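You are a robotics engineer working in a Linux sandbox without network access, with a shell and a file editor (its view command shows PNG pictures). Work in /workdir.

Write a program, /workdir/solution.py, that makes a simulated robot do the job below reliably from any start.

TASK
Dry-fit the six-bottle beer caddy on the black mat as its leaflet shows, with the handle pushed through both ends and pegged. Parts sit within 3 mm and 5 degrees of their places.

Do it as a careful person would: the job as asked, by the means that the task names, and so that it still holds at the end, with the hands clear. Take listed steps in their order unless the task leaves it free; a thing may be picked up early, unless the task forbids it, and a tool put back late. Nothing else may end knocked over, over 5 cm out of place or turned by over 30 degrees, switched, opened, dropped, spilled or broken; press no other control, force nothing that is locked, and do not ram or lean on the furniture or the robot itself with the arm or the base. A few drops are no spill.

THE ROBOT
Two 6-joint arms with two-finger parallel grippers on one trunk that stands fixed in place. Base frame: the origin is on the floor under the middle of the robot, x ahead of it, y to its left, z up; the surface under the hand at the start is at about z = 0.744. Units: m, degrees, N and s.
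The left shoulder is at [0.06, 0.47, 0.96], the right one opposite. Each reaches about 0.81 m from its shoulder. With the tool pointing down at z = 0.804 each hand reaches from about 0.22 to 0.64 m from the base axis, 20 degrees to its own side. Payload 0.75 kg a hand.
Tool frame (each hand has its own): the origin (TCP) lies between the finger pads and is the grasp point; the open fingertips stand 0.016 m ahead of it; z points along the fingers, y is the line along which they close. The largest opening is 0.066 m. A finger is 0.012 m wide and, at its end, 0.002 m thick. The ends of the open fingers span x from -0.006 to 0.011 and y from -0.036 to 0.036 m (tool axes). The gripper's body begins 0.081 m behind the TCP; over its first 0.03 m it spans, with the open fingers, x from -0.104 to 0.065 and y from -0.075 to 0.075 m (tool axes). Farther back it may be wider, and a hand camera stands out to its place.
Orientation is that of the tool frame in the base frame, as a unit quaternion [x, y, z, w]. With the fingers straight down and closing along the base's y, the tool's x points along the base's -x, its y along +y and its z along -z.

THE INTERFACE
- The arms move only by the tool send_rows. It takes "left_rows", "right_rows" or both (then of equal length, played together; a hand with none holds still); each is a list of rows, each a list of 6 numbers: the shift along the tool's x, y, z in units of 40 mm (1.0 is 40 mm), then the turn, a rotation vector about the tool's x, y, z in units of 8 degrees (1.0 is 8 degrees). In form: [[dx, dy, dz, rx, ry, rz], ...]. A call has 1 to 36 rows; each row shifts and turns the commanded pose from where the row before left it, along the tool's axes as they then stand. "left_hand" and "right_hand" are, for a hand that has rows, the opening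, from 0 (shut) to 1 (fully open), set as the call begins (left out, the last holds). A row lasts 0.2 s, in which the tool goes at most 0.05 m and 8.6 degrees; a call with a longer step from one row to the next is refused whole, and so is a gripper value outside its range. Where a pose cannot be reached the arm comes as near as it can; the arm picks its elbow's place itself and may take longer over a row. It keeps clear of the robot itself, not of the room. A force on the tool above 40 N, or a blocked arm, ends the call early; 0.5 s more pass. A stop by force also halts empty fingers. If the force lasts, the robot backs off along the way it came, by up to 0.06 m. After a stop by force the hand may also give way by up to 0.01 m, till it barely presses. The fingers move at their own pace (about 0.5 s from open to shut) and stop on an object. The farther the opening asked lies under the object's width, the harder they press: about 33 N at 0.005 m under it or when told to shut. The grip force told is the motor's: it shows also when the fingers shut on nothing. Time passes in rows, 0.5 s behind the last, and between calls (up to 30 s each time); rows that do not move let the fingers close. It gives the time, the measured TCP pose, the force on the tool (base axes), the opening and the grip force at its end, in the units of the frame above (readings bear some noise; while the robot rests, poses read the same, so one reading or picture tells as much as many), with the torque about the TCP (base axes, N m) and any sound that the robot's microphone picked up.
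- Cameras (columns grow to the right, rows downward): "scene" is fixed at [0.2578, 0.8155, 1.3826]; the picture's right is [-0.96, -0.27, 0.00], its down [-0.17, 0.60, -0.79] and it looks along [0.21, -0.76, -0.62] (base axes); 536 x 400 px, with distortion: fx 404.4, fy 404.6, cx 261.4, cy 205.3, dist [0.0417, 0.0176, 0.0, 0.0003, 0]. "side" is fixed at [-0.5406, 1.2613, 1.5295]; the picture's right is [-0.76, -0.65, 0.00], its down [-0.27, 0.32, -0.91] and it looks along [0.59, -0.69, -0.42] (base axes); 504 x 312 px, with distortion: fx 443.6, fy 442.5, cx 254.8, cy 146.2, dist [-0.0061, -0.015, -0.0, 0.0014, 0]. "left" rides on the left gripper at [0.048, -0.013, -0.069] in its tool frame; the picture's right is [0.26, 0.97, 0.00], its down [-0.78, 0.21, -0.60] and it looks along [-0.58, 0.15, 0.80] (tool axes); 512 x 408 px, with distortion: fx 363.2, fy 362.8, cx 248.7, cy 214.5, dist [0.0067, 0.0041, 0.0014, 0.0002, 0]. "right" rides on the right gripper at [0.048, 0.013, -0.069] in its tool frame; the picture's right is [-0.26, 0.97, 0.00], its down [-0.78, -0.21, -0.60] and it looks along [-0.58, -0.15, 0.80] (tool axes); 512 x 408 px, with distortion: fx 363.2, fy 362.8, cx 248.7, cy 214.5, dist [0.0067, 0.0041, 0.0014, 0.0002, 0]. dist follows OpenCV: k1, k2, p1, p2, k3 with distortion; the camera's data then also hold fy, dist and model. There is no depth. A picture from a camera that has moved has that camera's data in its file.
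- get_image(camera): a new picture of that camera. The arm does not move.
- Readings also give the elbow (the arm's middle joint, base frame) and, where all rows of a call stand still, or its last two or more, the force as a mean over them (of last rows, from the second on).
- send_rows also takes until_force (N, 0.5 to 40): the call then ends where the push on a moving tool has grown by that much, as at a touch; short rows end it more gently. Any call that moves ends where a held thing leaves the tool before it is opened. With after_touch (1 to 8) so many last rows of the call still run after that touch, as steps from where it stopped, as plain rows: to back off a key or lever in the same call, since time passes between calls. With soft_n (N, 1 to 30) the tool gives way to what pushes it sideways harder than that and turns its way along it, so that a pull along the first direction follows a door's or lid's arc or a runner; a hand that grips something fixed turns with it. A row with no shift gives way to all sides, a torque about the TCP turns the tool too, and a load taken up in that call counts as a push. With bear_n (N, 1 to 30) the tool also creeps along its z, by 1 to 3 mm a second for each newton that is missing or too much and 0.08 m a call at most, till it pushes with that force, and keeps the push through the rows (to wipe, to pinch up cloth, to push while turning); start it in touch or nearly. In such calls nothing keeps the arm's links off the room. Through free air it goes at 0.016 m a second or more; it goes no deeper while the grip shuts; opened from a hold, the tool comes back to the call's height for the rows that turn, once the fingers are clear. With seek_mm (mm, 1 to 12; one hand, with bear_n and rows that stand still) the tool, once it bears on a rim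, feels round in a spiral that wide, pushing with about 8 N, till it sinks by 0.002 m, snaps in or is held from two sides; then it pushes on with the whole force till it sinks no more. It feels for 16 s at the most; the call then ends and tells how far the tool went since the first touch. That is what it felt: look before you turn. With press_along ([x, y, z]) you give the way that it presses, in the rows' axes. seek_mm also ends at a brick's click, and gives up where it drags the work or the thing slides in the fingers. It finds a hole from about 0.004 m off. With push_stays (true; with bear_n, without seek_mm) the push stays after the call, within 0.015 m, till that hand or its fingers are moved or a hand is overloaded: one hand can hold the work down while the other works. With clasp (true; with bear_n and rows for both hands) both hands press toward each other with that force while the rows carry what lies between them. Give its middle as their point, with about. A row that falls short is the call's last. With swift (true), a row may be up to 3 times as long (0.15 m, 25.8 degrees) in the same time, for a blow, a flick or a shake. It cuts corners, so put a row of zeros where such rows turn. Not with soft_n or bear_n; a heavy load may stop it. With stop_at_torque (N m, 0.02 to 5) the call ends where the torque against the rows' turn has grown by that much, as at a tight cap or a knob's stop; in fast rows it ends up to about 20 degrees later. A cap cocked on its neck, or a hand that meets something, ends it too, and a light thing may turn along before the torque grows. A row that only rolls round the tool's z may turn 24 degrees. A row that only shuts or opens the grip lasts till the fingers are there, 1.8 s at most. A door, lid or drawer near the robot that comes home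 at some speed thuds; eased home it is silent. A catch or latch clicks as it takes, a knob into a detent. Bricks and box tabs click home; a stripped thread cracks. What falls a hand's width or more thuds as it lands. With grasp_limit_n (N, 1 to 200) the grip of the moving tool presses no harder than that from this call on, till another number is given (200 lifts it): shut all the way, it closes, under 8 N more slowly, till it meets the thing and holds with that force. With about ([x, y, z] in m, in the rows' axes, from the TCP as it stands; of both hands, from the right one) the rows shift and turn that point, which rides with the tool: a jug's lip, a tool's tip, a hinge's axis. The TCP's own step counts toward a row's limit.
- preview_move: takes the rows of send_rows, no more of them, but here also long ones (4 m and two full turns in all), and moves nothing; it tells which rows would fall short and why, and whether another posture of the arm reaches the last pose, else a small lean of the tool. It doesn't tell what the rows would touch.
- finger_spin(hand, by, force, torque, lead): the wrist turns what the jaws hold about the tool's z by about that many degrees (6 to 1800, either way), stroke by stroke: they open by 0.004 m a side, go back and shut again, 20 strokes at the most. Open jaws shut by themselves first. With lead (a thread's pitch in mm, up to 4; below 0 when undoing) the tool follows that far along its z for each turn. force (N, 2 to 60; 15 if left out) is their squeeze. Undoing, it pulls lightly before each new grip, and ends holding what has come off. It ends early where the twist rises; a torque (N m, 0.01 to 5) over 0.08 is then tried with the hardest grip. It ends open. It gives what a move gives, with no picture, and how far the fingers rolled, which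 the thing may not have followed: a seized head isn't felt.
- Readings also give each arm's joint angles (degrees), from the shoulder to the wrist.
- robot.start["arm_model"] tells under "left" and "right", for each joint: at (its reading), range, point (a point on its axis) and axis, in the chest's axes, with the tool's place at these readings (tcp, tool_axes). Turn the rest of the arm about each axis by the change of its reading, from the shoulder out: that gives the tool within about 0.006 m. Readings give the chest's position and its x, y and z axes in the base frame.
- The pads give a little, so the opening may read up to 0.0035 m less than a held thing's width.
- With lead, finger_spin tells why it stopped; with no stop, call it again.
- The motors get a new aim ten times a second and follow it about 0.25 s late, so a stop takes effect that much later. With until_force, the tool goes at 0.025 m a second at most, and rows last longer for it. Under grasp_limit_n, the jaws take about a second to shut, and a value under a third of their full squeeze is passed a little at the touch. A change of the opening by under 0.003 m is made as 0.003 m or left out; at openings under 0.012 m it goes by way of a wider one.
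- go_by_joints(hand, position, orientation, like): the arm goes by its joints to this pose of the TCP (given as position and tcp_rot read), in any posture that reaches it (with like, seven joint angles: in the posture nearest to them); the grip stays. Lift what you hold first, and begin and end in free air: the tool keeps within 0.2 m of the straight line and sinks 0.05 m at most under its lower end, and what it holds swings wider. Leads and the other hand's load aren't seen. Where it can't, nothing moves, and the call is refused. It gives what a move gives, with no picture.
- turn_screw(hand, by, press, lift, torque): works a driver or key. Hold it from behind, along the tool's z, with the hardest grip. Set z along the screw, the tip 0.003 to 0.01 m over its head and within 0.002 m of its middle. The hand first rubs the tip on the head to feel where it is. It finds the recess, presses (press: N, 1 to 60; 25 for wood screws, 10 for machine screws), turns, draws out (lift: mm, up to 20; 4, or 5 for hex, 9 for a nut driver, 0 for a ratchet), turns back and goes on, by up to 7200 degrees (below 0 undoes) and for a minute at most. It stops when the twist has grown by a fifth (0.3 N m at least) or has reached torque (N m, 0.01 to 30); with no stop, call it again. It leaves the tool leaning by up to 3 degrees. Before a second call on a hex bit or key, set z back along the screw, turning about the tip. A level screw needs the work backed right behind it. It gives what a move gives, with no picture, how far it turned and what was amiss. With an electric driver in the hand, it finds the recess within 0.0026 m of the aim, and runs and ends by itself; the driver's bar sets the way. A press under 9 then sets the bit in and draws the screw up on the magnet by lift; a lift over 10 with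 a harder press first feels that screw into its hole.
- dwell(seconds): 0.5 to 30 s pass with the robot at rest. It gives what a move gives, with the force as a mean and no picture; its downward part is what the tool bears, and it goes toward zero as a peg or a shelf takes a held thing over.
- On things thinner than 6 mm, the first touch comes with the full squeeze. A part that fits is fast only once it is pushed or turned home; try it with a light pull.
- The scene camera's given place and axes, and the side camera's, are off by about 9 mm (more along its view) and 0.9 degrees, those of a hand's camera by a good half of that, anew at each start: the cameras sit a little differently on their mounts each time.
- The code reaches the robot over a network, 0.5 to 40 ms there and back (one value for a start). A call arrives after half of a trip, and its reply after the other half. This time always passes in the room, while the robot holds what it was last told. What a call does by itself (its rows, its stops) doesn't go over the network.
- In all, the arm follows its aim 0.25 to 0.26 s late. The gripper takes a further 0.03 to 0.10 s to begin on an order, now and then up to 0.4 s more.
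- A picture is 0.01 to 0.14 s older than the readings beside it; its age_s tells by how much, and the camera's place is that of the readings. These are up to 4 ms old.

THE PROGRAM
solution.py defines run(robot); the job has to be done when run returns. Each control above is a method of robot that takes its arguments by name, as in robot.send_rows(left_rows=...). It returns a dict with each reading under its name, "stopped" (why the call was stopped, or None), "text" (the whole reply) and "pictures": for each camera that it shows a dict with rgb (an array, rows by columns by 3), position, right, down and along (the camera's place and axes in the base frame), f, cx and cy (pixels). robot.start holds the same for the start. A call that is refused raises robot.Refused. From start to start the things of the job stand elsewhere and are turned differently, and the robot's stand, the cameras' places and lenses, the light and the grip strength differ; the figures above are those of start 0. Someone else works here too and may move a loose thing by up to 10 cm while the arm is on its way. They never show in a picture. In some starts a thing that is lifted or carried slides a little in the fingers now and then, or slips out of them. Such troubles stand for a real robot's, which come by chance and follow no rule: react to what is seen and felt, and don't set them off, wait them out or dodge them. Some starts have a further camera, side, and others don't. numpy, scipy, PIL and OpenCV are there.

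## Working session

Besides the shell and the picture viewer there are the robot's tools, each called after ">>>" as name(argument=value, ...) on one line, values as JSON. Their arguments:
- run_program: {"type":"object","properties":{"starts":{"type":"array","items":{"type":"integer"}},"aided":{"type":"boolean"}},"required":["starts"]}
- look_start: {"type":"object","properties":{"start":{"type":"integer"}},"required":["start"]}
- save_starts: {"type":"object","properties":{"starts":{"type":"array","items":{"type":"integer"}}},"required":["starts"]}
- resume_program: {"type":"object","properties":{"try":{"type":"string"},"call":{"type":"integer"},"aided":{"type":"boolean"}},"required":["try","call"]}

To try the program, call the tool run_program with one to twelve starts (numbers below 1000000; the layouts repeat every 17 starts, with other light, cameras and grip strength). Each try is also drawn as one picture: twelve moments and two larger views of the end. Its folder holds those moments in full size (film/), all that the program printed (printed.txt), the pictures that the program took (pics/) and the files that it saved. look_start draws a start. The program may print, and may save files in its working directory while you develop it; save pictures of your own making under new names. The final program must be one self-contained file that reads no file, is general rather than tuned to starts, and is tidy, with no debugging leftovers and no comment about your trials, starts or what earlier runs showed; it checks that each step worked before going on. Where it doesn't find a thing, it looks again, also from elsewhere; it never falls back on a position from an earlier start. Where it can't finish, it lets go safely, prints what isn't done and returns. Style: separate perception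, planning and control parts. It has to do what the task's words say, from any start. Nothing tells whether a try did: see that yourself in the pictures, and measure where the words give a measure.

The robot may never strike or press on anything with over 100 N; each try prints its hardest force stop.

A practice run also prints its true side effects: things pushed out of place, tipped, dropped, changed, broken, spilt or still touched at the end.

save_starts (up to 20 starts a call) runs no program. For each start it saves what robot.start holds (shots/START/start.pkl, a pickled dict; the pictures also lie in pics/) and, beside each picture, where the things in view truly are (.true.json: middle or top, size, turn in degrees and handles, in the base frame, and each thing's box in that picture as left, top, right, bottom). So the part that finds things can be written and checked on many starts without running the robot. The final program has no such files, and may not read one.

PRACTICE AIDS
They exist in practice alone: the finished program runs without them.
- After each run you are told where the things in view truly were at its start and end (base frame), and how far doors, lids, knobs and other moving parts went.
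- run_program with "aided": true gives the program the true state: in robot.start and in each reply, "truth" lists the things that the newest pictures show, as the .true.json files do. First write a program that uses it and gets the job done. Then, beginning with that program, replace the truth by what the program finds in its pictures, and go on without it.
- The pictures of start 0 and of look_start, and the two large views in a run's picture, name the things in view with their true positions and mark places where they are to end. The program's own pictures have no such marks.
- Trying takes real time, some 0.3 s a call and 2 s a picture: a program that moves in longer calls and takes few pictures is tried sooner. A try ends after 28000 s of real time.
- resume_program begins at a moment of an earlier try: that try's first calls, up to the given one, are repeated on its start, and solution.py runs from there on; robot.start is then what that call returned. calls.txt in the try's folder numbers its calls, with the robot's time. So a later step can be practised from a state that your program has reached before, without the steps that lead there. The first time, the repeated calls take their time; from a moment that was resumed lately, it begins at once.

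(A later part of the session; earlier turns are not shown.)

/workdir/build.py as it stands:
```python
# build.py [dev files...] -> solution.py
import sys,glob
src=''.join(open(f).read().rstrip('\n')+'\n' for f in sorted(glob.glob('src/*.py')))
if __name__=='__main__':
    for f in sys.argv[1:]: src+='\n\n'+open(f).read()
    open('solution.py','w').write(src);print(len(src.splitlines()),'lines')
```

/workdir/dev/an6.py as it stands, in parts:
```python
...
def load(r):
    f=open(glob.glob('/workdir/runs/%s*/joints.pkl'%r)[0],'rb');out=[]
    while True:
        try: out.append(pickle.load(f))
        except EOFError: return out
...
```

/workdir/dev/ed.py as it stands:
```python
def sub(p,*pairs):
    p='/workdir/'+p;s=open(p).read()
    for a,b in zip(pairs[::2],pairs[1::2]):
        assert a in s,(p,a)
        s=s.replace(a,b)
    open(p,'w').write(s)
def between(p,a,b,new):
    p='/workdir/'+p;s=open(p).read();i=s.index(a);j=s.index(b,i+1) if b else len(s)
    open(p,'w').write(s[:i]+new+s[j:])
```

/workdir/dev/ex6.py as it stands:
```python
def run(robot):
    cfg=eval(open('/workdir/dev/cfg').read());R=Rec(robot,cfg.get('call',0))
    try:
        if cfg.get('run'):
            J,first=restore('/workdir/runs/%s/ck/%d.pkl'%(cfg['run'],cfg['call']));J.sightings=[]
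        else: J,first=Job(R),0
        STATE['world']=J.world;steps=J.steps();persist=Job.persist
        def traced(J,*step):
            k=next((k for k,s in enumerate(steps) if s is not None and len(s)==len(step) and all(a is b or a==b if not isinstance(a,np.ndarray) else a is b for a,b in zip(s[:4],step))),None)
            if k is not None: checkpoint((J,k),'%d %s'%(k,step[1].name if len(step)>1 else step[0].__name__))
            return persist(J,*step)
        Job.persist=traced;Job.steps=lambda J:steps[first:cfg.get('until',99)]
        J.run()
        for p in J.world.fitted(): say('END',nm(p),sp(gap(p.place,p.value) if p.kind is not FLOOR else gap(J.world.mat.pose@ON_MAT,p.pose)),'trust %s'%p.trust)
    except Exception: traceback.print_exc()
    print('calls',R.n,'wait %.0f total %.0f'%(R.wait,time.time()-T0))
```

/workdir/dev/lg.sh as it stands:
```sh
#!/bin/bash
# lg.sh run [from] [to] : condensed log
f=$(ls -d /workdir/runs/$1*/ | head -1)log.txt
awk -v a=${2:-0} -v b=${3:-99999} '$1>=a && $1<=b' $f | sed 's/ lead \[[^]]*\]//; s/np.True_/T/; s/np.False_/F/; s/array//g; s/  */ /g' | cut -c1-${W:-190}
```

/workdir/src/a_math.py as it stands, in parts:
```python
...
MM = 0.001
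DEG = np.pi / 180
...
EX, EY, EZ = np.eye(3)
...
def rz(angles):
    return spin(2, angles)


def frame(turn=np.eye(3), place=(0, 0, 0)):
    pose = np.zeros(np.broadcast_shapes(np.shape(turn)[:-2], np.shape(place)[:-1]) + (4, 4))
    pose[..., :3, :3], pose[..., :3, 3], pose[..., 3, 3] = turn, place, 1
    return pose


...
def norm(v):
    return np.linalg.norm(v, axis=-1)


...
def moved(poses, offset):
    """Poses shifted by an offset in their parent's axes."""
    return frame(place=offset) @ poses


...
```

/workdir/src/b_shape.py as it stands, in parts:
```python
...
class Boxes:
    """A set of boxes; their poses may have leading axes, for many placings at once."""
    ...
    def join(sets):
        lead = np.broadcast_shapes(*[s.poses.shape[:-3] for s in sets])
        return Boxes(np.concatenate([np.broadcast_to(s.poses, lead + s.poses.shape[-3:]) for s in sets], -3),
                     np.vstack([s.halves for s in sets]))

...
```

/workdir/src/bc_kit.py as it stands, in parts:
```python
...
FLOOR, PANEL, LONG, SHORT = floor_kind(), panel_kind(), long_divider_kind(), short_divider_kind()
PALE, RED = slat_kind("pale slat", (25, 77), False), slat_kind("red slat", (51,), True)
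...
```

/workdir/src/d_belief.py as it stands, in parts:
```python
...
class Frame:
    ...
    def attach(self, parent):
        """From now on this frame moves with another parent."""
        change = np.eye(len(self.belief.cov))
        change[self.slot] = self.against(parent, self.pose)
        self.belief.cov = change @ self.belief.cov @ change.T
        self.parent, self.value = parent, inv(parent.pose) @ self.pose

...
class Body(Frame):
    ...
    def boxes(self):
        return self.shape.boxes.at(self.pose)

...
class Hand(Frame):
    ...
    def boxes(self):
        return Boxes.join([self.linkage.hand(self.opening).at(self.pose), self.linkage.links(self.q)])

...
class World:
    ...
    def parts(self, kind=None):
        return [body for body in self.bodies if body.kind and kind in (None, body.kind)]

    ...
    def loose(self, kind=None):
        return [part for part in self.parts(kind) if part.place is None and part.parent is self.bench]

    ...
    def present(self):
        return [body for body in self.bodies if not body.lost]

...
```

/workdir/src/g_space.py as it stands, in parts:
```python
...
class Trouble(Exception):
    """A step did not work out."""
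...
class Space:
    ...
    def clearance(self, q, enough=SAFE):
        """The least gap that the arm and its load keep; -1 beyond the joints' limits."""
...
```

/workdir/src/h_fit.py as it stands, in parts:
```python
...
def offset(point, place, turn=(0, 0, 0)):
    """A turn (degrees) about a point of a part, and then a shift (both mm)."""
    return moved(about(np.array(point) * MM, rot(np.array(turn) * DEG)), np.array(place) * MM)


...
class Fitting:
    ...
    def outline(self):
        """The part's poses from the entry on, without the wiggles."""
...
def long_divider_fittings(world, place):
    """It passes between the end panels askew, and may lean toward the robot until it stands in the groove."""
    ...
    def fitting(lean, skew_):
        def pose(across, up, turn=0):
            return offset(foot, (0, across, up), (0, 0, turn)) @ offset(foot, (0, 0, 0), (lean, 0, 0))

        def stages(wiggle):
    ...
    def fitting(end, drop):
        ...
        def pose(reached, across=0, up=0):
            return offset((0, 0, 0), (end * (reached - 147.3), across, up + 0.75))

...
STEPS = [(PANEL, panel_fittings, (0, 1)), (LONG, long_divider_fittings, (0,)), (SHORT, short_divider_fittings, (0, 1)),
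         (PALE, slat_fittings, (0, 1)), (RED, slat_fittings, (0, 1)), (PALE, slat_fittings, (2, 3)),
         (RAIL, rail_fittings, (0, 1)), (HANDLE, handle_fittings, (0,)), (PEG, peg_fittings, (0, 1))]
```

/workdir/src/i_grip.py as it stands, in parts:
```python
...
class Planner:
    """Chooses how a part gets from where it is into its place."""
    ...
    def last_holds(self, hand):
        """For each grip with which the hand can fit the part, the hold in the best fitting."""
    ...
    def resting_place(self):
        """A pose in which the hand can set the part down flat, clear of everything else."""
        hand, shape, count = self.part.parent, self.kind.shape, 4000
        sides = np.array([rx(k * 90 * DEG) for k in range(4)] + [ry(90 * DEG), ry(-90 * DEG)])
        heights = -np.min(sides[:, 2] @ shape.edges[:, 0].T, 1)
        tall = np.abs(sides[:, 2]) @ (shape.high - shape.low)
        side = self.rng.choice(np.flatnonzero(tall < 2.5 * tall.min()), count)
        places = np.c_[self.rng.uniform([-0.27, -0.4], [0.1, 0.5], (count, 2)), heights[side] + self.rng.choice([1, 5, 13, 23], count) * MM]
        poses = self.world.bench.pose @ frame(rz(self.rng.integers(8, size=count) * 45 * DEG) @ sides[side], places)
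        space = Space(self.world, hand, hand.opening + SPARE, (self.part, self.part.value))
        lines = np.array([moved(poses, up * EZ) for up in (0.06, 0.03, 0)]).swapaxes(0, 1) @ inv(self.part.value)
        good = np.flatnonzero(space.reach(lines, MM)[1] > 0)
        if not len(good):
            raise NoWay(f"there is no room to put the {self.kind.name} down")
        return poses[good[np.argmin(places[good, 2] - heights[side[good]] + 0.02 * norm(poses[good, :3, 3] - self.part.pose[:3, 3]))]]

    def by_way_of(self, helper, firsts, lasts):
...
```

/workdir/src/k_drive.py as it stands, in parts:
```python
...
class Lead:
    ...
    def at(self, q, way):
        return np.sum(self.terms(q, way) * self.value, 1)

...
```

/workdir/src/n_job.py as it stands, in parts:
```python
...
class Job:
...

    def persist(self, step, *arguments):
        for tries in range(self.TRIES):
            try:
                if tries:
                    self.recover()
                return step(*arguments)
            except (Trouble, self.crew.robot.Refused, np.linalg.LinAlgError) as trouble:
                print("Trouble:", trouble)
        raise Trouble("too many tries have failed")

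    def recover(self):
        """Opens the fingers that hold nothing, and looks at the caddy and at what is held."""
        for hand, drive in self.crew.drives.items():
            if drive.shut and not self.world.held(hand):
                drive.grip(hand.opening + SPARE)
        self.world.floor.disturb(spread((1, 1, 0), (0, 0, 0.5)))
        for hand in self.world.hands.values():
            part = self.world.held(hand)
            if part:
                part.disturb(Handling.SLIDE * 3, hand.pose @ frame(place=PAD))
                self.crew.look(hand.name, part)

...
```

```bash
cd /workdir && cat dev/lib.py; ls runs/018_start7/ck runs/018_start7/ov | head -80 | tr '\n' ' '; W=200 dev/lg.sh 018_start7 0 124 | grep -v "glide\|travel\|best -> \(left\|right\)" | head -130
```

```text
import time,sys,json,glob,pickle,os
for f in sorted(glob.glob('/workdir/src/*.py')): exec(compile(open(f).read(),f,'exec'))
np.set_printoptions(precision=3,suppress=True,linewidth=170)
def loaddata(f):
    f=f[:-4] if f.endswith('.png') else f
    d=json.load(open(f+'.json'));d['rgb']=cv2.imread(f+'.png')[...,::-1].copy();return d
def draw(pic,st,wt=None,s=1):
    im=cv2.resize(pic.rgb[...,::-1].astype(np.uint8),None,fx=s,fy=s,interpolation=cv2.INTER_CUBIC)
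    for i in range(len(st.pixel)):
        t=st.normal[i,::-1]*[1,-1]*st.length[i]*0.3;c=(0,255,0) if wt is None or wt[i]>0.3 else (255,0,255)
        a,b=[tuple(np.round((((st.pixel[i]+k*t)+0.5)*s-0.5)*16).astype(int)) for k in(1,-1)]
        cv2.line(im,a,b,c,1,cv2.LINE_AA,4)
    return im
def wire(im,pic,cam,boxes,col=(0,255,255),s=1):
    C=np.array(np.meshgrid([-1,1],[-1,1],[-1,1],indexing='ij')).reshape(3,-1).T
    for T,h in zip(boxes.poses,boxes.halves):
        P=apply(T,C*h)
        for i in range(8):
            for b in (1,2,4):
                if i&b: continue
                L=local(cam,np.linspace(P[i],P[i|b],30));L=L[(L[:,2]>0.02)&(np.abs(L[:,:2]).max(1)<1.2*L[:,2])]
                if len(L)>1: cv2.polylines(im,[np.round((pic.project(L)+.5)*s*16-8).astype(np.int32)],False,col,1,cv2.LINE_AA,4)
    return im
def sheet(ims,cols,out):
    H=max(i.shape[0] for i in ims);W=max(i.shape[1] for i in ims);c=np.zeros((-(-len(ims)//cols)*H,cols*W,3),np.uint8)
    for k,i in enumerate(ims): c[k//cols*H:k//cols*H+i.shape[0],k%cols*W:k%cols*W+i.shape[1]]=i
    cv2.imwrite(out,c)
def over(S,s=1,label=''):
    W=S.world;st=S.stretches(W.present()+list(W.hands.values()));im=draw(S.picture,st,None,s)
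    cv2.putText(im,label,(4,20),0,.6,(0,255,255),2);return im
runs/018_start7/ck: 0.pkl 116.pkl 12.pkl 62.pkl 85.pkl  runs/018_start7/ov: 0000_regain.jpg 0003_left.jpg 0005_left.jpg 0008_right.jpg 0010_left.jpg 0012_left.jpg 0014_right.jpg 0016_right.jpg 0028_right.jpg 0031_left.jpg 0033_left.jpg 0043_left.jpg 0046_right.jpg 0048_right.jpg 0062_right.jpg 0064_right.jpg 0066_right.jpg 0072_left.jpg 0074_left.jpg 0080_left.jpg 0082_left.jpg 0085_left.jpg 0088_right.jpg 0090_right.jpg 0096_left.jpg 0098_left.jpg 0106_right.jpg 0108_right.jpg 0111_right.jpg 0113_right.jpg 0116_right.jpg 0118_regain.jpg 0118_right.jpg 0120_regain.jpg 0120_right.jpg 0125_regain.jpg 0125_right.jpg 0126_regain.jpg 0126_right.jpg 0127_regain.jpg 0127_right.jpg 0128_regain.jpg 0128_right.jpg 0129_regain.jpg 0129_right.jpg 0130_regain.jpg 0130_right.jpg 0131_regain.jpg 0131_right.jpg 0132_regain.jpg 0132_right.jpg 0133_regain.jpg 0133_right.jpg 0134_regain.jpg 0134_right.jpg 0135_regain.jpg 0135_right.jpg 0136_regain.jpg 0136_right.jpg 0137_regain.jpg 0137_right.jpg 0138_regain.jpg 0138_right.jpg 0139_regain.jpg 0139_right.jpg 0140_regain.jpg 0140_right.jpg 0141_regain.jpg 0141_right.jpg 0142_regain.jpg 0142_right.jpg  0 3 CHECKPOINT 0 survey 0
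 0 3 regain -> ('pale_slat1', True)
 0 3 inspect red_slat0 trust [3. 0.72]
 3 6 look -> left red_slat0 1402/0.56 red_slat1 1273/0.73 pale_slat0 947/0.77 pale_slat1 712/0.82 pale_slat2 309/0.66 top_rail0 315/0.65
 3 6 inspect -> trust [3. 3.]
 3 6 inspect pale_slat2 trust [3. 0.33]
 5 8 look -> left red_slat1 907/0.68 pale_slat0 880/0.62 pale_slat1 747/0.75 pale_slat2 1415/0.77 pale_slat3 1361/0.75
 5 8 inspect -> trust [3. 2.96]
 5 8 inspect handle0 trust [0. 0.]
 8 10 look -> right floor0 154/0.66 top_rail0 518/0.69 top_rail1 1595/0.64 handle0 928/0.37
 8 10 inspect -> trust [3. 1.1]
 8 10 seek peg0
 8 13 best -> [588. 362. 771.] x[-0.5 -0.87 0.04] z[0.04 0.02 1. ] score 107 wit 1 [(36, 67), (0, 4), (0, 0), (51, 93), (0, 0), (0, 0), (0, 0)]
 8 13 inspect peg0 trust [0. 0.]
 10 16 look -> left pale_slat1 636/0.66 pale_slat2 771/0.70 pale_slat3 556/0.62
 10 16 inspect -> trust [0. 0.]
 10 19 best -> [588. 362. 771.] x[0.94 0.33 0.01] z[-0.01 -0.02 1. ] score 391 wit 2 [(35, 66), (0, 0), (0, 0), (51, 92), (0, 0), (0, 0), (0, 0), (252, 336)]
 10 19 seek -> (False, '[588. 362. 771.] x[0.94 0.33 0.01] z[-0.01 -0.02 1. ]')
 10 19 seek peg1
 10 22 best -> [633. 264. 768.] x[-0.88 -0.47 -0.06] z[-0.05 -0.03 1. ] score 105 wit 1 [(37, 78), (4, 14), (0, 0), (46, 69), (0, 0), (0, 0), (0, 0), (0, 0)]
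 10 22 inspect peg1 trust [0. 0.]
 12 26 look -> left floor0 1556/0.58 red_slat0 494/0.67 red_slat1 176/0.73
 12 26 inspect -> trust [0. 0.]
 12 30 best -> [635. 264. 767.] x[-0.42 -0.91 0.01] z[-0. 0.01 1. ] score 386 wit 2 [(43, 73), (4, 11), (0, 0), (41, 71), (0, 0), (0, 0), (0, 0), (0, 0), (234, 326)]
 12 30 seek -> (False, '[635. 264. 767.] x[-0.42 -0.91 0.01] z[-0. 0.01 1. ]')
 12 30 CHECKPOINT 1 set_floor 12
 12 30 drag right
 12 30 take floor0 right c[125. 0. -3.] tilt 38 head 0 q[ 43. 49. 80. -51. 32. 83.] cost 164.9
 14 32 look -> right floor0 1487/0.75 short_divider0 95/0.79
 16 33 look -> right floor0 1414/0.71
 17 34 settle [ 0.2 0.2 0.7 -0.2 0.1 -0.1]
 17 34 settle -> (True, ([ 0.2, 0.2, 0.7, -0.2, 0.1, -0.1]))
 18 34 grip -> right F [-14. -12. 8.] w 13.7
 18 34 take -> [-0.2 0. -0.4 0. 0.2 0. ]
 24 38 grip -> right F [5. 4. 0.] w 21.7
 28 40 look -> right floor0 2333/0.72 top_rail0 1193/0.60 top_rail1 367/0.68
 28 40 drag -> ('floor', ([ 3.4, -6.7, 0.6, 0. , -0. , -2.1]))
 28 40 drag left
 28 40 take floor0 left c[-125. 0. -3.] tilt 38 head -2 q[ 43. 49. 79. -50. 32. 80.] cost 160.5
 31 43 look -> left floor0 1421/0.76 red_slat0 463/0.74 red_slat1 235/0.65
 33 44 look -> left floor0 1293/0.68 red_slat0 244/0.55
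 34 45 settle [-0.7 0.1 0.7 -0. -0.1 -0.4]
 34 45 settle -> (True, ([-0.7, 0.1, 0.7, -0. , -0.1, -0.4]))
 35 45 grip -> left F [-10. 8. 5.] w 13.7
 35 45 take -> [ 0.7 -0. -0.5 0. 0.1 0. ]
 39 47 grip -> left F [ 2. -2. 1.] w 21.7
 43 50 look -> left floor0 2411/0.71 top_rail0 271/0.51
 43 50 drag -> ('floor', ([ 2.6, -2.2, 1.4, -0. , -0. , -3.9]))
 43 50 drag right
 43 50 take floor0 right c[125. 0. -3.] tilt 38 head -4 q[ 44. 49. 80. -51. 36. 87.] cost 163.5
 46 53 look -> right floor0 1511/0.74 short_divider0 337/0.63
 48 54 look -> right floor0 1395/0.68
 49 55 settle [ 1.1 -1.5 0.4 0.1 -0. 0.3]
 51 55 settle -> (False, ([-0.8, 0.8, -1.6, -0.7, -0.3, -0. ]))
 52 56 grip -> right F [-2. -2. 1.] w 13.7
 52 56 take -> [ 0.7 -0. 1.5 0.1 0.2 0. ]
 58 58 grip -> right F [13. 13. -8.] w 21.7
 62 61 look -> right floor0 2455/0.63 red_slat0 305/0.68 top_rail0 295/0.60 peg1 77/0.74
 62 61 drag -> ('floor', ([ 0.5, -0.9, 0.1, -0.1, 0.1, -3.4]))
 62 61 drag left
 62 61 drag -> ('floor', ([ 0.5, -0.9, 0.1, -0.1, 0.1, -3.4]))
 62 61 CHECKPOINT 2 end panel 62
 62 61 plan -> [('right', 0.0)]
 62 61 take end_panel0 right c[ 0. 0. 130.] tilt 68 head 0 q[ 29. 16. 135. -140. 43. -19.] cost 0.0
 64 63 look -> right floor0 324/0.61 end_panel0 1713/0.54 end_panel1 1024/0.45 short_divider0 337/0.60 short_divider1 616/0.76
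 66 64 look -> right floor0 147/0.81 end_panel0 1399/0.60 end_panel1 543/0.45 short_divider0 125/0.79
 67 64 settle [ 1.3 -0.2 -0.4 0.2 0.3 -0.4]
 67 64 settle -> (True, ([ 1.3, -0.2, -0.4, 0.2, 0.3, -0.4]))
 68 65 grip -> right F [-9. -4. 2.] w 11.8
 68 65 take -> [-1.1 0. 0.6 -0. -0.3 0. ]
 69 65 plan -> [('right', 0.0)]
 69 65 fit end_panel0 fitting 0.0 right c[ 0. -0. 129.] tilt 67 head -3 q[ 52. 39. 90. -93. 49. -57.] cost 0.0
 70 66 line_up 
 72 69 look -> left floor0 1212/0.73 end_panel0 911/0.51 | inhand [-1.1 0.1 0.2 0.2 -0.1 0.8]
 74 70 look -> left floor0 989/0.69 end_panel0 1181/0.53 | inhand [-1.2 0.1 0. 0.2 0. 0.8]
 74 70 settle [ 0.1 -0. -0.7 -0.1 -0.4 0.4]
 78 72 settle -> (False, ([-0. , 0.3, 1.3, -0.1, 0.2, 0. ]))
 78 72 line_up -> doubt 2.05
 78 72 stroke 
 80 73 look -> left floor0 877/0.68 end_panel0 1077/0.48 | inhand [-1.2 0.1 -0. 0.4 0.3 1. ]
 80 73 remainder -> 1.7 of 4.0 off [ 0.7 -0.7 1.8 0.2 0.2 -0.3]
 80 73 stroke -> True
 80 73 stroke 
 82 75 look -> left floor0 843/0.65! end_panel0 1007/0.45 | inhand [-1.3 0.1 0.1 0.5 0.6 1.4]
 82 75 remainder -> 2.4 of 4.0 off [ 0.7 -0.9 2.4 -0.7 0. -0. ]
 82 75 stroke -> True
 83 76 grip -> right F [ 1. 1. -1.] w 39.5
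 85 77 look -> left floor0 846/0.63! end_panel0 1152/0.47
 85 77 fit -> (([ 0.5, -0.4, 0.1, -0.7, -0.2, -0. ]), 'floor', ([ 0.1, -0.2, 0.5, -0. , 0.1, -3. ]))
 85 77 adopt -> ('end_panel0', T, '0.6 mm 0.7 deg')
 85 77 CHECKPOINT 3 end panel 85
 85 77 plan -> [('right', 0.0), ('left', 0.0)]
 85 77 take end_panel1 right c[ 0. 0. 190.] tilt 37 head 0 q[ 13. 1. 117. -17. 27. 26.] cost 0.0
 88 80 look -> right end_panel1 981/0.51
 90 81 look -> right end_panel1 1643/0.58
 91 81 settle [ 1.5 -0.1 0. -0.1 -0. -0.2]
 91 81 settle -> (True, ([ 1.5, -0.1, 0. , -0.1, -0. , -0.2]))
 92 82 grip -> right F [-5. 0. -0.] w 11.8
 92 82 take -> [-1.7 0. -0. 0. 0. 0. ]
 93 82 plan -> [('right', 0.0), ('left', 0.0)]
 94 84 take end_panel1 left c[ 0. 0. 160.] tilt 60 head -99 q[ 54. 23. 69. 52. 51. -63.] cost 0.0
 96 87 look -> left end_panel1 610/0.64 | inhand [ -26.1 -0.3 -17. -129.4 1.8 -122. ]
 98 88 look -> left end_panel1 1407/0.29 | inhand [ -26.4 -0.3 -17.2 -130.7 1.6 -120.6]
 99 89 settle [0.4 0.1 0.7 0.1 0.1 0.1]
 99 89 settle -> (True, ([0.4, 0.1, 0.7, 0.1, 0.1, 0.1]))
 100 89 grip -> left F [2. 0. 6.] w 11.8
 100 89 take -> [-0.2 -0. -0.3 0. -0.1 0. ]
 101 90 grip -> right F [4. 4. 4.] w 39.5
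 102 91 plan -> [('left', 0.0)]
 102 91 fit end_panel1 fitting 0.0 left c[ 0. 0. 160.] tilt 60 head -3 q[ 48. 33. 88. -79. 39. 103.] cost 0.0
 103 93 line_up 
 106 97 look -> right floor0 1608/0.65 end_panel0 68/0.24 end_panel1 1611/0.44 red_slat0 627/0.68 red_slat1 543/0.74 pale_slat0 60/0.35 top_rail0 712/0.70 | inhand [-0.3 -0. -1. -0.5 2.9 -0.3]
 108 98 look -> right floor0 1491/0.64 end_panel0 80/0.19 end_panel1 1751/0.40 red_slat0 642/0.69 red_slat1 552/0.72 top_rail0 688/0.72 top_rail1 71/0.80 | inhand [-0.3 -0. -0.9 -0.6 3. -0.3]
 108 98 settle [-0.1 -2.5 1.2 -0.3 0.2 0.2]
 109 99 settle -> (True, ([ 0.4, 0. , 1.4, 0.2, -0.1, -0.1]))
 109 99 line_up -> doubt 1.24
 109 99 stroke 
 111 101 look -> right floor0 1457/0.64 end_panel0 81/0.29 end_panel1 1634/0.44 red_slat0 641/0.71 red_slat1 555/0.72 top_rail0 689/0.74 top_rail1 83/0.81 | inhand [-0.4 -0. -0.2 -0.4 3.2 -0.3]
 111 101 remainder -> 3.0 of 4.0 off [ 0.5 0.3 3. 0.4 -0.4 0.2]
 111 101 stroke -> True
 111 101 stroke 
 113 102 look -> right floor0 1427/0.64 end_panel0 69/0.26 end_panel1 1545/0.34 red_slat0 644/0.67 red_slat1 554/0.72 top_rail0 690/0.74 top_rail1 83/0.84 | inhand [-0.5 -0. -0.2 -0.5 2.9 -0.1]
 113 102 remainder -> 2.4 of 4.0 off [ 0.6 -0.6 2.4 -0. -0. -0.3]
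 113 102 stroke -> True
 114 103 grip -> left F [ 2. -0. 1.] w 39.5
 116 104 look -> right floor0 1439/0.62 end_panel0 69/0.25 end_panel1 1633/0.37 red_slat0 636/0.71 red_slat1 554/0.73 top_rail0 684/0.74 top_rail1 83/0.85
 116 104 fit -> (([-0. , 0.2, 0.6, 0.1, -0.1, 0.1]), 'floor', ([ 0.1, -0.4, 0.4, 0. , 0.1, -3.2]))
 116 104 adopt -> ('end_panel1', T, '0.6 mm 0.2 deg')
 116 104 CHECKPOINT 4 long divider 116
 116 105 plan -> [('right', 0.0)]
```

View /workdir/runs/018_start7/ov/0125_right.jpg

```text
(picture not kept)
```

```bash
cd /workdir && cat > dev/ck.py <<'EOF'
exec(open('/workdir/dev/lib.py').read())
class U(pickle.Unpickler):
    def persistent_load(s,k): return None if k=='rec' else eval(k,globals())
    def find_class(s,m,n):
        if n.split('.')[0] in globals() and not m.startswith(('numpy','scipy')): return eval(n,globals())
        return super().find_class(m,n)
def ck(run,call): return U(open('/workdir/runs/%s/ck/%d.pkl'%(run,call),'rb')).load()
EOF
cat > /tmp/t.py <<'EOF'
exec(open('/workdir/dev/ck.py').read())
for run,c in (('018_start7',116),('018_start13',135)):
    J,k=ck(run,c);W=J.world;p=W.parts(LONG)[0]
    F=long_divider_fittings(W,LONG.places[0])
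    others=Boxes.join([b.boxes for b in W.present() if b is not p])
    for f in F:
        o=f.outline();print(round(f.cost,1),(p.shape.boxes.at(o).clearance(others,0.03)/MM).round(1),[(round(float(p.shape.boxes.at(moved(o[0],z*EZ)).clearance(others,.03))/MM,1)) for z in (.02,.05,.1,.15,.2)])
EOF
python3 /tmp/t.py; diff <(sed -n '/def long_divider_fittings/,/^def short/p' src_bak_ctx5/h_fit.py) <(sed -n '/def long_divider_fittings/,/^def short/p' src/h_fit.py); grep -h "long_divider0 fitting" runs/01[0-4]_start2/log.txt
```

```text
0.0 [11.   5.2  1.9 -6. ] [10.9, 10.8, 10.7, 10.6, 19.5]
0.0 [11.2  5.3  1.9 -6. ] [11.1, 10.9, 10.8, 10.7, 19.9]
0.8 [ 6.5  2.2  0.5 -6.4] [6.3, 6.1, 6.4, 9.9, 17.0]
0.8 [ 6.4  2.   0.2 -6.4] [6.3, 6.2, 6.7, 10.4, 17.4]
1.4 [ 3.  -0.2 -0.7 -6.7] [2.8, 2.6, 2.3, 2.2, 14.4]
1.4 [ 2.9 -0.4 -1.  -6.7] [2.8, 2.7, 2.5, 2.6, 14.7]
1.9 [ 0.1 -2.1 -1.7 -7. ] [-0.0, -0.2, -0.6, -0.9, 12.0]
1.9 [ 0.  -2.3 -2.  -7. ] [-0.1, -0.2, -0.4, -0.6, 12.3]
2.4 [-2.6 -4.  -2.6 -7.2] [-2.7, -2.9, -3.3, -3.6, 9.6]
2.4 [-2.8 -4.2 -2.9 -7.2] [-2.7, -3.0, -3.2, -3.4, 9.8]
0.0 [11.3  5.4  2.1 -6. ] [11.2, 11.0, 10.8, 10.7, 20.7]
0.0 [11.3  5.4  2.1 -6. ] [11.2, 11.0, 10.8, 10.7, 18.8]
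0.8 [ 6.5  2.2  0.4 -6.4] [6.4, 6.2, 6.8, 11.0, 18.1]
0.8 [ 6.5  2.2  0.4 -6.4] [6.6, 6.6, 7.2, 10.3, 17.5]
1.4 [ 3.  -0.2 -0.8 -6.7] [2.9, 2.7, 2.4, 3.3, 15.4]
1.4 [ 3.  -0.2 -0.8 -6.7] [3.1, 3.1, 3.2, 3.5, 14.9]
1.9 [ 0.1 -2.1 -1.8 -7. ] [0.0, -0.1, -0.4, -0.7, 13.1]
1.9 [ 0.2 -2.1 -1.8 -7. ] [0.2, 0.3, 0.4, 0.5, 12.5]
2.4 [-2.6 -4.  -2.7 -7.2] [-2.7, -2.9, -3.2, -3.5, 10.6]
2.4 [-2.6 -4.  -2.7 -7.2] [-2.6, -2.5, -2.4, -2.3, 10.1]
 105    81 fit long_divider0 fitting 1.9 right c[-22.  -0.  66.] tilt 35 head 56 q[ 44.  55.  53.  11.  38. -54.] cost 2.2
```

```bash
cd /workdir && cat > /tmp/e.py <<'EOF'
exec(open('/workdir/dev/ed.py').read())
sub('src/h_fit.py',"            return offset(foot, (0, across, up), (0, 0, turn)) @ offset(foot, (0, 0, 0), (lean, 0, 0))\n",
"            dip = 105 * abs(np.sin(turn * DEG)) * np.sin(lean * DEG)\n            return offset(foot, (0, across, up + dip), (lean, 0, 0)) @ frame(rz(turn * DEG))\n")
sub('src/i_grip.py','''        """A pose in which the hand can set the part down flat, clear of everything else."""''','''        """A pose in which the hand can set the part down, rather flat, clear of everything else."""''',
'''        side = self.rng.choice(np.flatnonzero(tall < 2.5 * tall.min()), count)
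''','''        side = self.rng.integers(len(sides), size=count)
''',
"        return poses[good[np.argmin(places[good, 2] - heights[side[good]] + 0.02 * norm(poses[good, :3, 3] - self.part.pose[:3, 3]))]]\n",
"        costs = places[:, 2] - heights[side] + tall[side] + 0.02 * norm(poses[:, :3, 3] - self.part.pose[:3, 3])\n        return poses[good[np.argmin(costs[good])]]\n")
between('src/n_job.py','    def persist(self','    def recover(self','''    def persist(self, step, *arguments):
        upset = False
        for _ in range(self.TRIES):
            try:
                if upset:
                    self.recover()
                return step(*arguments)
            except (Trouble, self.crew.robot.Refused, np.linalg.LinAlgError) as trouble:
                print("Trouble:", trouble)
                upset = not isinstance(trouble, NoWay)
        raise Trouble("too many tries have failed")

''')
EOF
python3 /tmp/e.py; cat > /tmp/t.py <<'EOF'
exec(open('/workdir/dev/ck.py').read())
J,k=ck('018_start7',116);W=J.world
for kind,fit,nums in STEPS[1:]:
  for n in nums:
    p=W.loose(kind)[0];place=kind.places[n]
    F=fit(W,place)
    others=Boxes.join([b.boxes for b in W.present() if b is not p])
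    print(kind.name,n)
    for f in F[:: (2 if kind is LONG else 4 if kind in (PALE,RED) else 1)]:
        o=f.outline();print('  ',round(f.cost,1),(p.shape.boxes.at(o).clearance(others,0.03)/MM).round(1))
    P=Planner(W,p,F)
    print('   last',[(h.name,[(round(x.cost,1),round(x.fitting.cost,1)) for x in sorted(P.last_holds(h).values(),key=lambda x:x.cost)[:3]]) for h in W.hands.values()])
    p.attach(W.floor);p.place=place;p.value=place.copy()
EOF
python3 /tmp/t.py
```

```text
long divider 0
   0.0 [11.   5.2  1.9 -6. ]
   0.8 [11.   5.2  1.8 -6.4]
   1.4 [11.   5.2  1.8 -6.7]
   1.9 [11.   5.2  1.8 -7. ]
   2.4 [11.   5.1  1.8 -7.2]
   last [('left', [(np.float64(2.0), 1.9), (np.float64(2.0), 1.9), (np.float64(2.0), 1.9)]), ('right', [(np.float64(2.0), 1.9), (np.float64(2.0), 1.9), (np.float64(2.2), 1.9)])]
short divider 0
   0.0 [ 30.    5.  -12.  -42.  -70.5]
   last [('left', [(np.float64(0.2), 0.0), (np.float64(0.2), 0.0), (np.float64(0.2), 0.0)]), ('right', [(np.float64(0.0), 0.0), (np.float64(0.0), 0.0), (np.float64(0.0), 0.0)])]
short divider 1
   0.0 [ 30.    5.  -12.  -42.  -70.5]
   last [('left', [(np.float64(0.0), 0.0), (np.float64(0.0), 0.0), (np.float64(0.0), 0.0)]), ('right', [(np.float64(2.5), 0.0), (np.float64(2.5), 0.0), (np.float64(2.7), 0.0)])]
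pale slat 0
   0.0 [ 14.2   4.5 -12.1 -17.7 -17.7]
   0.0 [ 14.2   4.6 -12.1 -18.  -18.1]
   last [('left', []), ('right', [(np.float64(12.5), np.float64(4.5)), (np.float64(12.5), np.float64(4.5)), (np.float64(12.7), np.float64(4.5))])]
pale slat 1
   0.0 [ 14.1   4.6 -12.1 -18.1 -18.2]
   0.0 [ 14.1   4.6 -12.1 -18.1 -18.1]
   last [('left', [(np.float64(1.8), 1.5), (np.float64(1.8), 1.5), (np.float64(2.8), 1.5)]), ('right', [(np.float64(1.8), 1.5), (np.float64(1.8), 1.5), (np.float64(2.7), 1.5)])]
red slat 0
   0.0 [ 14.2   4.5 -12.1 -17.8 -17.7]
   1.5 [ 14.2   4.6 -12.1 -18. ]
   last [('left', []), ('right', [(np.float64(10.8), np.float64(2.7)), (np.float64(10.8), np.float64(2.7)), (np.float64(10.9), 1.5)])]
red slat 1
   0.0 [ 14.1   4.6 -12.1 -18.1 -18.2]
   1.5 [ 14.1   4.6 -12.1 -18. ]
   last [('left', [(np.float64(0.1), 0.0), (np.float64(0.1), 0.0), (np.float64(1.6), 1.5)]), ('right', [(np.float64(0.1), 0.0), (np.float64(0.1), 0.0), (np.float64(1.5), 0.0)])]
pale slat 2
   0.0 [ 14.2   4.5 -12.1 -17.9]
   last [('left', []), ('right', [(np.float64(9.0), 0.0), (np.float64(9.1), np.float64(1.0)), (np.float64(9.2), 0.0)])]
pale slat 3
   0.0 [ 14.1   4.6 -12.1 -18.1]
   last [('left', [(np.float64(0.1), 0.0), (np.float64(0.1), 0.0), (np.float64(0.2), 0.0)]), ('right', [(np.float64(0.2), 0.0), (np.float64(0.2), 0.0), (np.float64(0.2), 0.0)])]
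top rail 0
   0.0 [ 12.5   3.5  -7.4 -10.1]
   0.0 [ 12.5   3.6  -7.4 -10.1]
   last [('left', []), ('right', [(np.float64(7.1), 0.0), (np.float64(7.1), 0.0), (np.float64(7.2), 0.0)])]
top rail 1
   0.0 [ 12.4   3.5  -7.4 -10.1]
   0.0 [ 12.4   3.6  -7.4 -10.1]
   last [('left', [(np.float64(1.7), 0.0), (np.float64(1.7), 0.0), (np.float64(1.7), 0.0)]), ('right', [(np.float64(1.7), 0.0), (np.float64(1.7), 0.0), (np.float64(1.7), 0.0)])]
handle 0
   0.0 [ 30.    5.   -9.  -32.2 -32.2 -32.2 -32.2 -32.2 -32.2 -32.2 -32.2 -32.2]
   0.0 [ 30.    4.9  -9.1 -32.2 -32.2 -32.2 -32.2 -32.2 -32.2 -32.2 -32.2 -32.2]
   last [('left', [(np.float64(0.8), 0.0), (np.float64(0.8), 0.0), (np.float64(0.8), 0.0)]), ('right', [(np.float64(0.8), 0.0), (np.float64(0.8), 0.0), (np.float64(0.8), 0.0)])]
peg 0
   0.1 [ 14.1   4.   -9.  -13. ]
   0.5 [ 14.1   4.   -9.  -13. ]
   1.0 [ 14.1   4.  -11. ]
   last [('left', [(np.float64(1.4), 1.0), (np.float64(1.4), 1.0), (np.float64(1.7), 1.0)]), ('right', [(np.float64(0.6), 0.5), (np.float64(0.6), 0.5), (np.float64(0.6), 0.5)])]
peg 1
   0.1 [ 13.5   4.   -9.  -13. ]
   0.5 [ 13.5   4.   -9.  -13. ]
   1.0 [ 13.5   4.  -11. ]
   last [('left', [(np.float64(0.7), 0.5), (np.float64(0.7), 0.5), (np.float64(0.8), 0.5)]), ('right', [(np.float64(3.2), 1.0), (np.float64(3.2), 1.0), (np.float64(3.5), 1.0)])]
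```

```bash
cd /workdir && python3 build.py dev/trace.py dev/ex6.py
```

```text
3090 lines
```

>>> run_program(starts=[7,13])

```text
start 7: the program ran to its end; ended at 1061 s after 603 calls; force stops 0; side effects: none; picture: runs/019_start7/film.png
truly, at the start (base frame, m): caddy floor middle [0.552, -0.002, 0.751], turned -90.0 degrees; end panel middle [0.505, -0.332, 0.874], turned 0.0 degrees; pale slat middle [0.419, 0.395, 0.763], turned 0.0 degrees; red slat middle [0.419, 0.226, 0.763], turned 0.0 degrees; pale slat middle [0.419, 0.311, 0.763], turned 0.0 degrees; top rail middle [0.35, -0.002, 0.757], turned -90.0 degrees; short divider middle [0.505, -0.207, 0.781], turned 0.0 degrees; handle peg middle [0.588, 0.36, 0.77], turned -61.0 degrees; end panel middle [0.505, -0.396, 0.874], turned 0.0 degrees; pale slat middle [0.419, 0.353, 0.763], turned 0.0 degrees; red slat middle [0.419, 0.185, 0.763], turned 0.0 degrees; pale slat middle [0.419, 0.269, 0.763], turned 0.0 degrees; top rail middle [0.412, -0.002, 0.757], turned -90.0 degrees; short divider middle [0.505, -0.267, 0.781], turned 0.0 degrees; handle peg middle [0.635, 0.262, 0.766], turned -172.0 degrees; long divider middle [0.335, -0.293, 0.786], turned -90.0 degrees
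truly, at the end (base frame, m): caddy floor middle [0.552, -0.003, 0.751], turned -94.0 degrees; end panel middle [0.57, -0.163, 0.809], turned 17.0 degrees; pale slat middle [0.419, 0.395, 0.763], turned 0.0 degrees; red slat middle [0.419, 0.226, 0.763], turned 0.0 degrees; pale slat middle [0.667, -0.011, 0.747], turned 86.0 degrees; top rail middle [0.35, -0.002, 0.757], turned -90.0 degrees; short divider middle [0.549, -0.039, 0.795], turned -4.0 degrees; handle peg middle [0.588, 0.36, 0.77], turned -61.0 degrees; end panel middle [0.561, 0.109, 0.872], turned 176.0 degrees; pale slat middle [0.668, -0.03, 0.759], turned 89.0 degrees; red slat middle [0.419, 0.185, 0.763], turned 0.0 degrees; pale slat middle [0.635, -0.01, 0.779], turned 89.0 degrees; top rail middle [0.412, -0.002, 0.757], turned -90.0 degrees; short divider middle [0.554, 0.033, 0.795], turned -4.0 degrees; handle peg middle [0.635, 0.262, 0.766], turned -172.0 degrees; long divider middle [0.551, -0.002, 0.792], turned -94.0 degrees
Trouble: no free way was found
Trouble: no free way was found
Trouble: no free way was found
Trouble: the pale slat does not go in
Trouble: the pale slat does not go in
Trouble: the pale slat does not go in
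Trouble: the pale slat has shifted too far in the fingers
Trouble: the pale slat does not go in
Trouble: the pale slat does not go in
Trouble: the pale slat does not sit in its place
Trouble: the pale slat does not sit in its place
Trouble: the pale slat does not sit in its place
Trouble: no way was found to bring the pale slat into its place
Giving up: too many tries have failed
Not done: one red slat is not fitted; one red slat is not fitted; one pale slat is not fitted; one pale slat is not fitted; one pale slat is not fitted; one pale slat is not fitted; one top rail is not fitted; one top rail is not fitted; one handle is not fitted; one peg is not fitted; one peg is not fitted; one end panel sits 7.6 mm and 3.1 degrees off
calls 603 wait 479 total 637

start 13: the program ran to its end; ended at 323 s after 175 calls; force stops 0; side effects: none; picture: runs/019_start13/film.png
truly, at the start (base frame, m): caddy floor middle [0.547, -0.004, 0.751], turned -94.0 degrees; end panel middle [0.505, -0.332, 0.874], turned 0.0 degrees; pale slat middle [0.539, 0.438, 0.748], turned -17.0 degrees; red slat middle [0.417, 0.227, 0.763], turned 0.0 degrees; pale slat middle [0.419, 0.311, 0.763], turned 0.0 degrees; top rail middle [0.35, -0.002, 0.757], turned -90.0 degrees; short divider middle [0.505, -0.207, 0.781], turned 0.0 degrees; handle peg middle [0.58, 0.33, 0.77], turned -52.0 degrees; end panel middle [0.505, -0.396, 0.874], turned 0.0 degrees; pale slat middle [0.419, 0.353, 0.763], turned 0.0 degrees; red slat middle [0.419, 0.185, 0.763], turned 0.0 degrees; pale slat middle [0.419, 0.269, 0.763], turned 0.0 degrees; top rail middle [0.402, 0.003, 0.757], turned -88.0 degrees; short divider middle [0.505, -0.267, 0.781], turned 0.0 degrees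; handle peg middle [0.59, 0.212, 0.772], turned -90.0 degrees; long divider middle [0.335, -0.293, 0.786], turned -90.0 degrees
truly, at the end (base frame, m): caddy floor middle [0.552, -0.003, 0.751], turned -93.0 degrees; end panel middle [0.546, -0.115, 0.872], turned -3.0 degrees; pale slat middle [0.539, 0.438, 0.748], turned -17.0 degrees; red slat middle [0.417, 0.227, 0.763], turned 0.0 degrees; pale slat middle [0.419, 0.311, 0.763], turned 0.0 degrees; top rail middle [0.35, -0.002, 0.757], turned -90.0 degrees; short divider middle [0.505, -0.207, 0.781], turned 0.0 degrees; handle peg middle [0.58, 0.33, 0.77], turned -52.0 degrees; end panel middle [0.559, 0.109, 0.872], turned 177.0 degrees; pale slat middle [0.419, 0.353, 0.763], turned 0.0 degrees; red slat middle [0.419, 0.185, 0.763], turned 0.0 degrees; pale slat middle [0.419, 0.269, 0.763], turned 0.0 degrees; top rail middle [0.402, 0.003, 0.757], turned -88.0 degrees; short divider middle [0.505, -0.267, 0.781], turned 0.0 degrees; handle peg middle [0.59, 0.212, 0.772], turned -90.0 degrees; long divider middle [0.545, -0.003, 0.791], turned 87.0 degrees
Trouble: the long divider does not sit in its place
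Trouble: no way was found to bring the long divider into its place
Trouble: no way was found to bring the long divider into its place
Trouble: no way was found to bring the long divider into its place
Trouble: no way was found to bring the long divider into its place
Trouble: no way was found to bring the long divider into its place
Trouble: no way was found to bring the long divider into its place
Trouble: no way was found to bring the long divider into its place
Trouble: no way was found to bring the long divider into its place
Trouble: no way was found to bring the long divider into its place
Giving up: too many tries have failed
Not done: one long divider is not fitted; one short divider is not fitted; one short divider is not fitted; one red slat is not fitted; one red slat is not fitted; one pale slat is not fitted; one pale slat is not fitted; one pale slat is not fitted; one pale slat is not fitted; one top rail is not fitted; one top rail is not fitted; one handle is not fitted; one peg is not fitted; one peg is not fitted
calls 175 wait 116 total 171
```

```bash
cd /workdir && W=220 dev/lg.sh 019_start13 135 | grep -v "best -> \(left\|right\)" | head -70
```

```text
 135 127 glide -> left err [-0.6 0.2 0.9] 0.2 F [ 1. -2. 3.] w 11.3
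 136 127 look -> right floor0 1289/0.65 end_panel0 269/0.63 end_panel1 1277/0.62 top_rail0 143/0.48 | inhand [-0.7 -0.2 1. -0.1 -2.4 0.2]
 136 127 remainder -> 0.9 of 4.0 off [ 0.2 0.3 0.9 0.1 -0.2 -0.1]
 136 127 stroke -> True
 136 127 stroke 
 137 128 glide -> left err [-0. -0.3 2.4] 0.4 F [-4. 4. 8.] w 11.3
 138 129 look -> right floor0 1268/0.64 end_panel0 270/0.65 end_panel1 1290/0.58 top_rail0 141/0.67 | inhand [-0.6 -0.2 0.9 -0. -2. 0.3]
 138 129 remainder -> 2.0 of 4.0 off [-0. 0.1 2. -0.1 0.1 -0.1]
 138 129 stroke -> True
 139 129 grip -> left F [-2. 1. 4.] w 40.5
 140 130 glide -> left err [-0.6 -0.2 0.4] 0.3 F [ 10. -10. -8.] w 40.5
 141 130 look -> right floor0 1292/0.64 end_panel0 258/0.72 end_panel1 1350/0.54 top_rail0 141/0.70
 141 130 fit -> (([ 0. , 0. , 0.1, -0.1, 0. , -0.1]), 'floor', ([-0.2, -0.6, 0.1, 0. , -0.1, -2.9]))
 141 130 adopt -> ('end_panel1', T, '0.1 mm 0.1 deg')
 141 130 CHECKPOINT 4 long divider 141
 141 131 plan -> [('right', 0.0)]
 141 131 take long_divider0 right c[-12. 0. 66.] tilt 23 head -90 q[ 42. 19. 116. -19. 62. 144.] cost 0.0
 142 133 travel -> 3 corners q[ 46. 14. 106. -16. 77. 142.] right err [-1.2 -0.2 1.1] 0.3 F [ 8. 9. -3.] w 65.9
 143 133 look -> right long_divider0 698/0.64
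 144 134 glide -> right err [-0.5 -0.1 -1.7] 0.3 F [1. 2. 6.] w 34.0
 145 135 look -> right long_divider0 1140/0.54
 146 135 glide -> right err [-1.1 -0.2 -0.4] 0.3 F [2. 3. 5.] w 34.0
 146 135 settle [ 0. 1.2 -0.4 -0.1 -0.2 -0. ]
 147 135 settle -> (True, ([ 0.3, 0.8, -0.9, -0.2, -0.3, -0.2]))
 148 135 grip -> right F [4. 6. 6.] w 4.9
 148 135 take -> [-0.3 -0. 1.5 -0. 0.2 -0. ]
 149 136 glide -> right err [1.2 0.1 1.5] 0.6 F [-1. -0. -9.] w 4.9
 149 136 plan -> [('right', 2.0)]
 149 136 fit long_divider0 fitting 1.9 right c[-13. 0. 65.] tilt 29 head 47 q[ 45. 57. 47. 1. 47. -45.] cost 2.0
 150 138 travel -> 3 corners q[ 20. -22. 108. 0. 80. 20.] left err [-1.9 -0.7 3.6] 0.6 F [10. -4. 4.] w 40.5
 151 141 travel -> 4 corners q[ 48. 51. 52. -13. 43. -8.] right err [-0.5 1. 3.1] 0.4 F [3. 4. 4.] w 4.9
 151 141 line_up 
 154 146 travel -> 3 corners q[ 62. 28. 113. -133. 20. -142.] left err [-0.4 1. -2.7] 0.4 F [-5. 9. 6.] w 65.9
 155 147 look -> left floor0 1587/0.58 end_panel0 777/0.60 end_panel1 517/0.52 long_divider0 1175/0.64 top_rail0 826/0.54 top_rail1 286/0.68 | inhand [-0.4 -0.1 1.4 -0.6 0.1 0.3]
 156 148 glide -> right err [0.3 0.8 1.8] 0.4 F [-17. -18. 0.] w 4.9
 157 149 look -> left floor0 1461/0.57 end_panel0 777/0.62 end_panel1 507/0.45 long_divider0 1207/0.54 top_rail0 816/0.55 top_rail1 286/0.59 | inhand [-0.4 -0.1 1.5 -0.5 0.2 0.5]
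 157 149 settle [ 1.4 -0.1 -1.5 -0.3 -0.3 -0.2]
 161 150 settle -> (False, ([ 1. , -0.3, -1. , 0. , -0.5, -0.2]))
 161 150 line_up -> doubt 0.92
 161 150 stroke 
 162 152 glide -> right err [ 1.4 -0.7 1.5] 0.2 F [-19. -20. 3.] w 4.9
 163 153 look -> left floor0 1215/0.55 end_panel0 802/0.63 end_panel1 588/0.42 long_divider0 930/0.55 top_rail0 798/0.54 top_rail1 261/0.69 | inhand [-0.3 -0. 1.2 -0.4 0.2 0.4]
 163 153 remainder -> 1.3 of 5.0 off [0.5 2.4 0.5 0.1 0. 0.1]
 163 153 stroke -> True
 164 154 grip -> right F [-18. -20. 1.] w 10.9
 165 154 glide -> right err [-1.4 1.6 2. ] 0.3 F [-21. -21. 1.] w 10.9
 166 154 grip -> right F [ 8. 10. 4.] w 30.9
 167 155 grip -> right F [-15. -16. 1.] w 33.9
 168 155 glide -> right err [ 0.2 -0.7 -3.3] 0.1 F [ 5. 4. -8.] w 33.9
 169 156 look -> left floor0 1183/0.59 end_panel0 792/0.61 end_panel1 578/0.42 long_divider0 988/0.27 top_rail0 801/0.55 top_rail1 262/0.73
 169 156 fit -> (([ 0.5, -0.6, -0. , 7. , -0.2, 0.4]), 'floor', ([-0. , -0.6, 0.1, -0. , -0.1, -3. ]))
 169 156 inspect long_divider0 trust [0.58 3. ]
 171 158 travel -> 4 corners q[46. 49. 49. 14. 63. 46.] right err [ 1. -1.2 1.1] 0.5 F [4. 3. 5.] w 65.9
 172 159 regain -> ('long_divider0', True)
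 172 159 look -> right floor0 1229/0.64 end_panel0 97/0.45 end_panel1 1659/0.51 long_divider0 1096/0.62
 172 159 inspect -> trust [3. 3.]
 172 159 adopt -> ('long_divider0', F, '1.4 mm 13.3 deg')
 172 159 recover 
 172 159 adopt -> ('long_divider0', F, '1.4 mm 13.3 deg')
 172 160 plan TROUBLE no way was found to bring the long divider into its place
 172 160 adopt -> ('long_divider0', F, '1.4 mm 13.3 deg')
 172 160 plan TROUBLE no way was found to bring the long divider into its place
 172 160 adopt -> ('long_divider0', F, '1.4 mm 13.3 deg')
 172 161 plan TROUBLE no way was found to bring the long divider into its place
 172 161 adopt -> ('long_divider0', F, '1.4 mm 13.3 deg')
 172 162 plan TROUBLE no way was found to bring the long divider into its place
 172 162 adopt -> ('long_divider0', F, '1.4 mm 13.3 deg')
 172 163 plan TROUBLE no way was found to bring the long divider into its place
 172 163 adopt -> ('long_divider0', F, '1.4 mm 13.3 deg')
 172 164 plan TROUBLE no way was found to bring the long divider into its place
```

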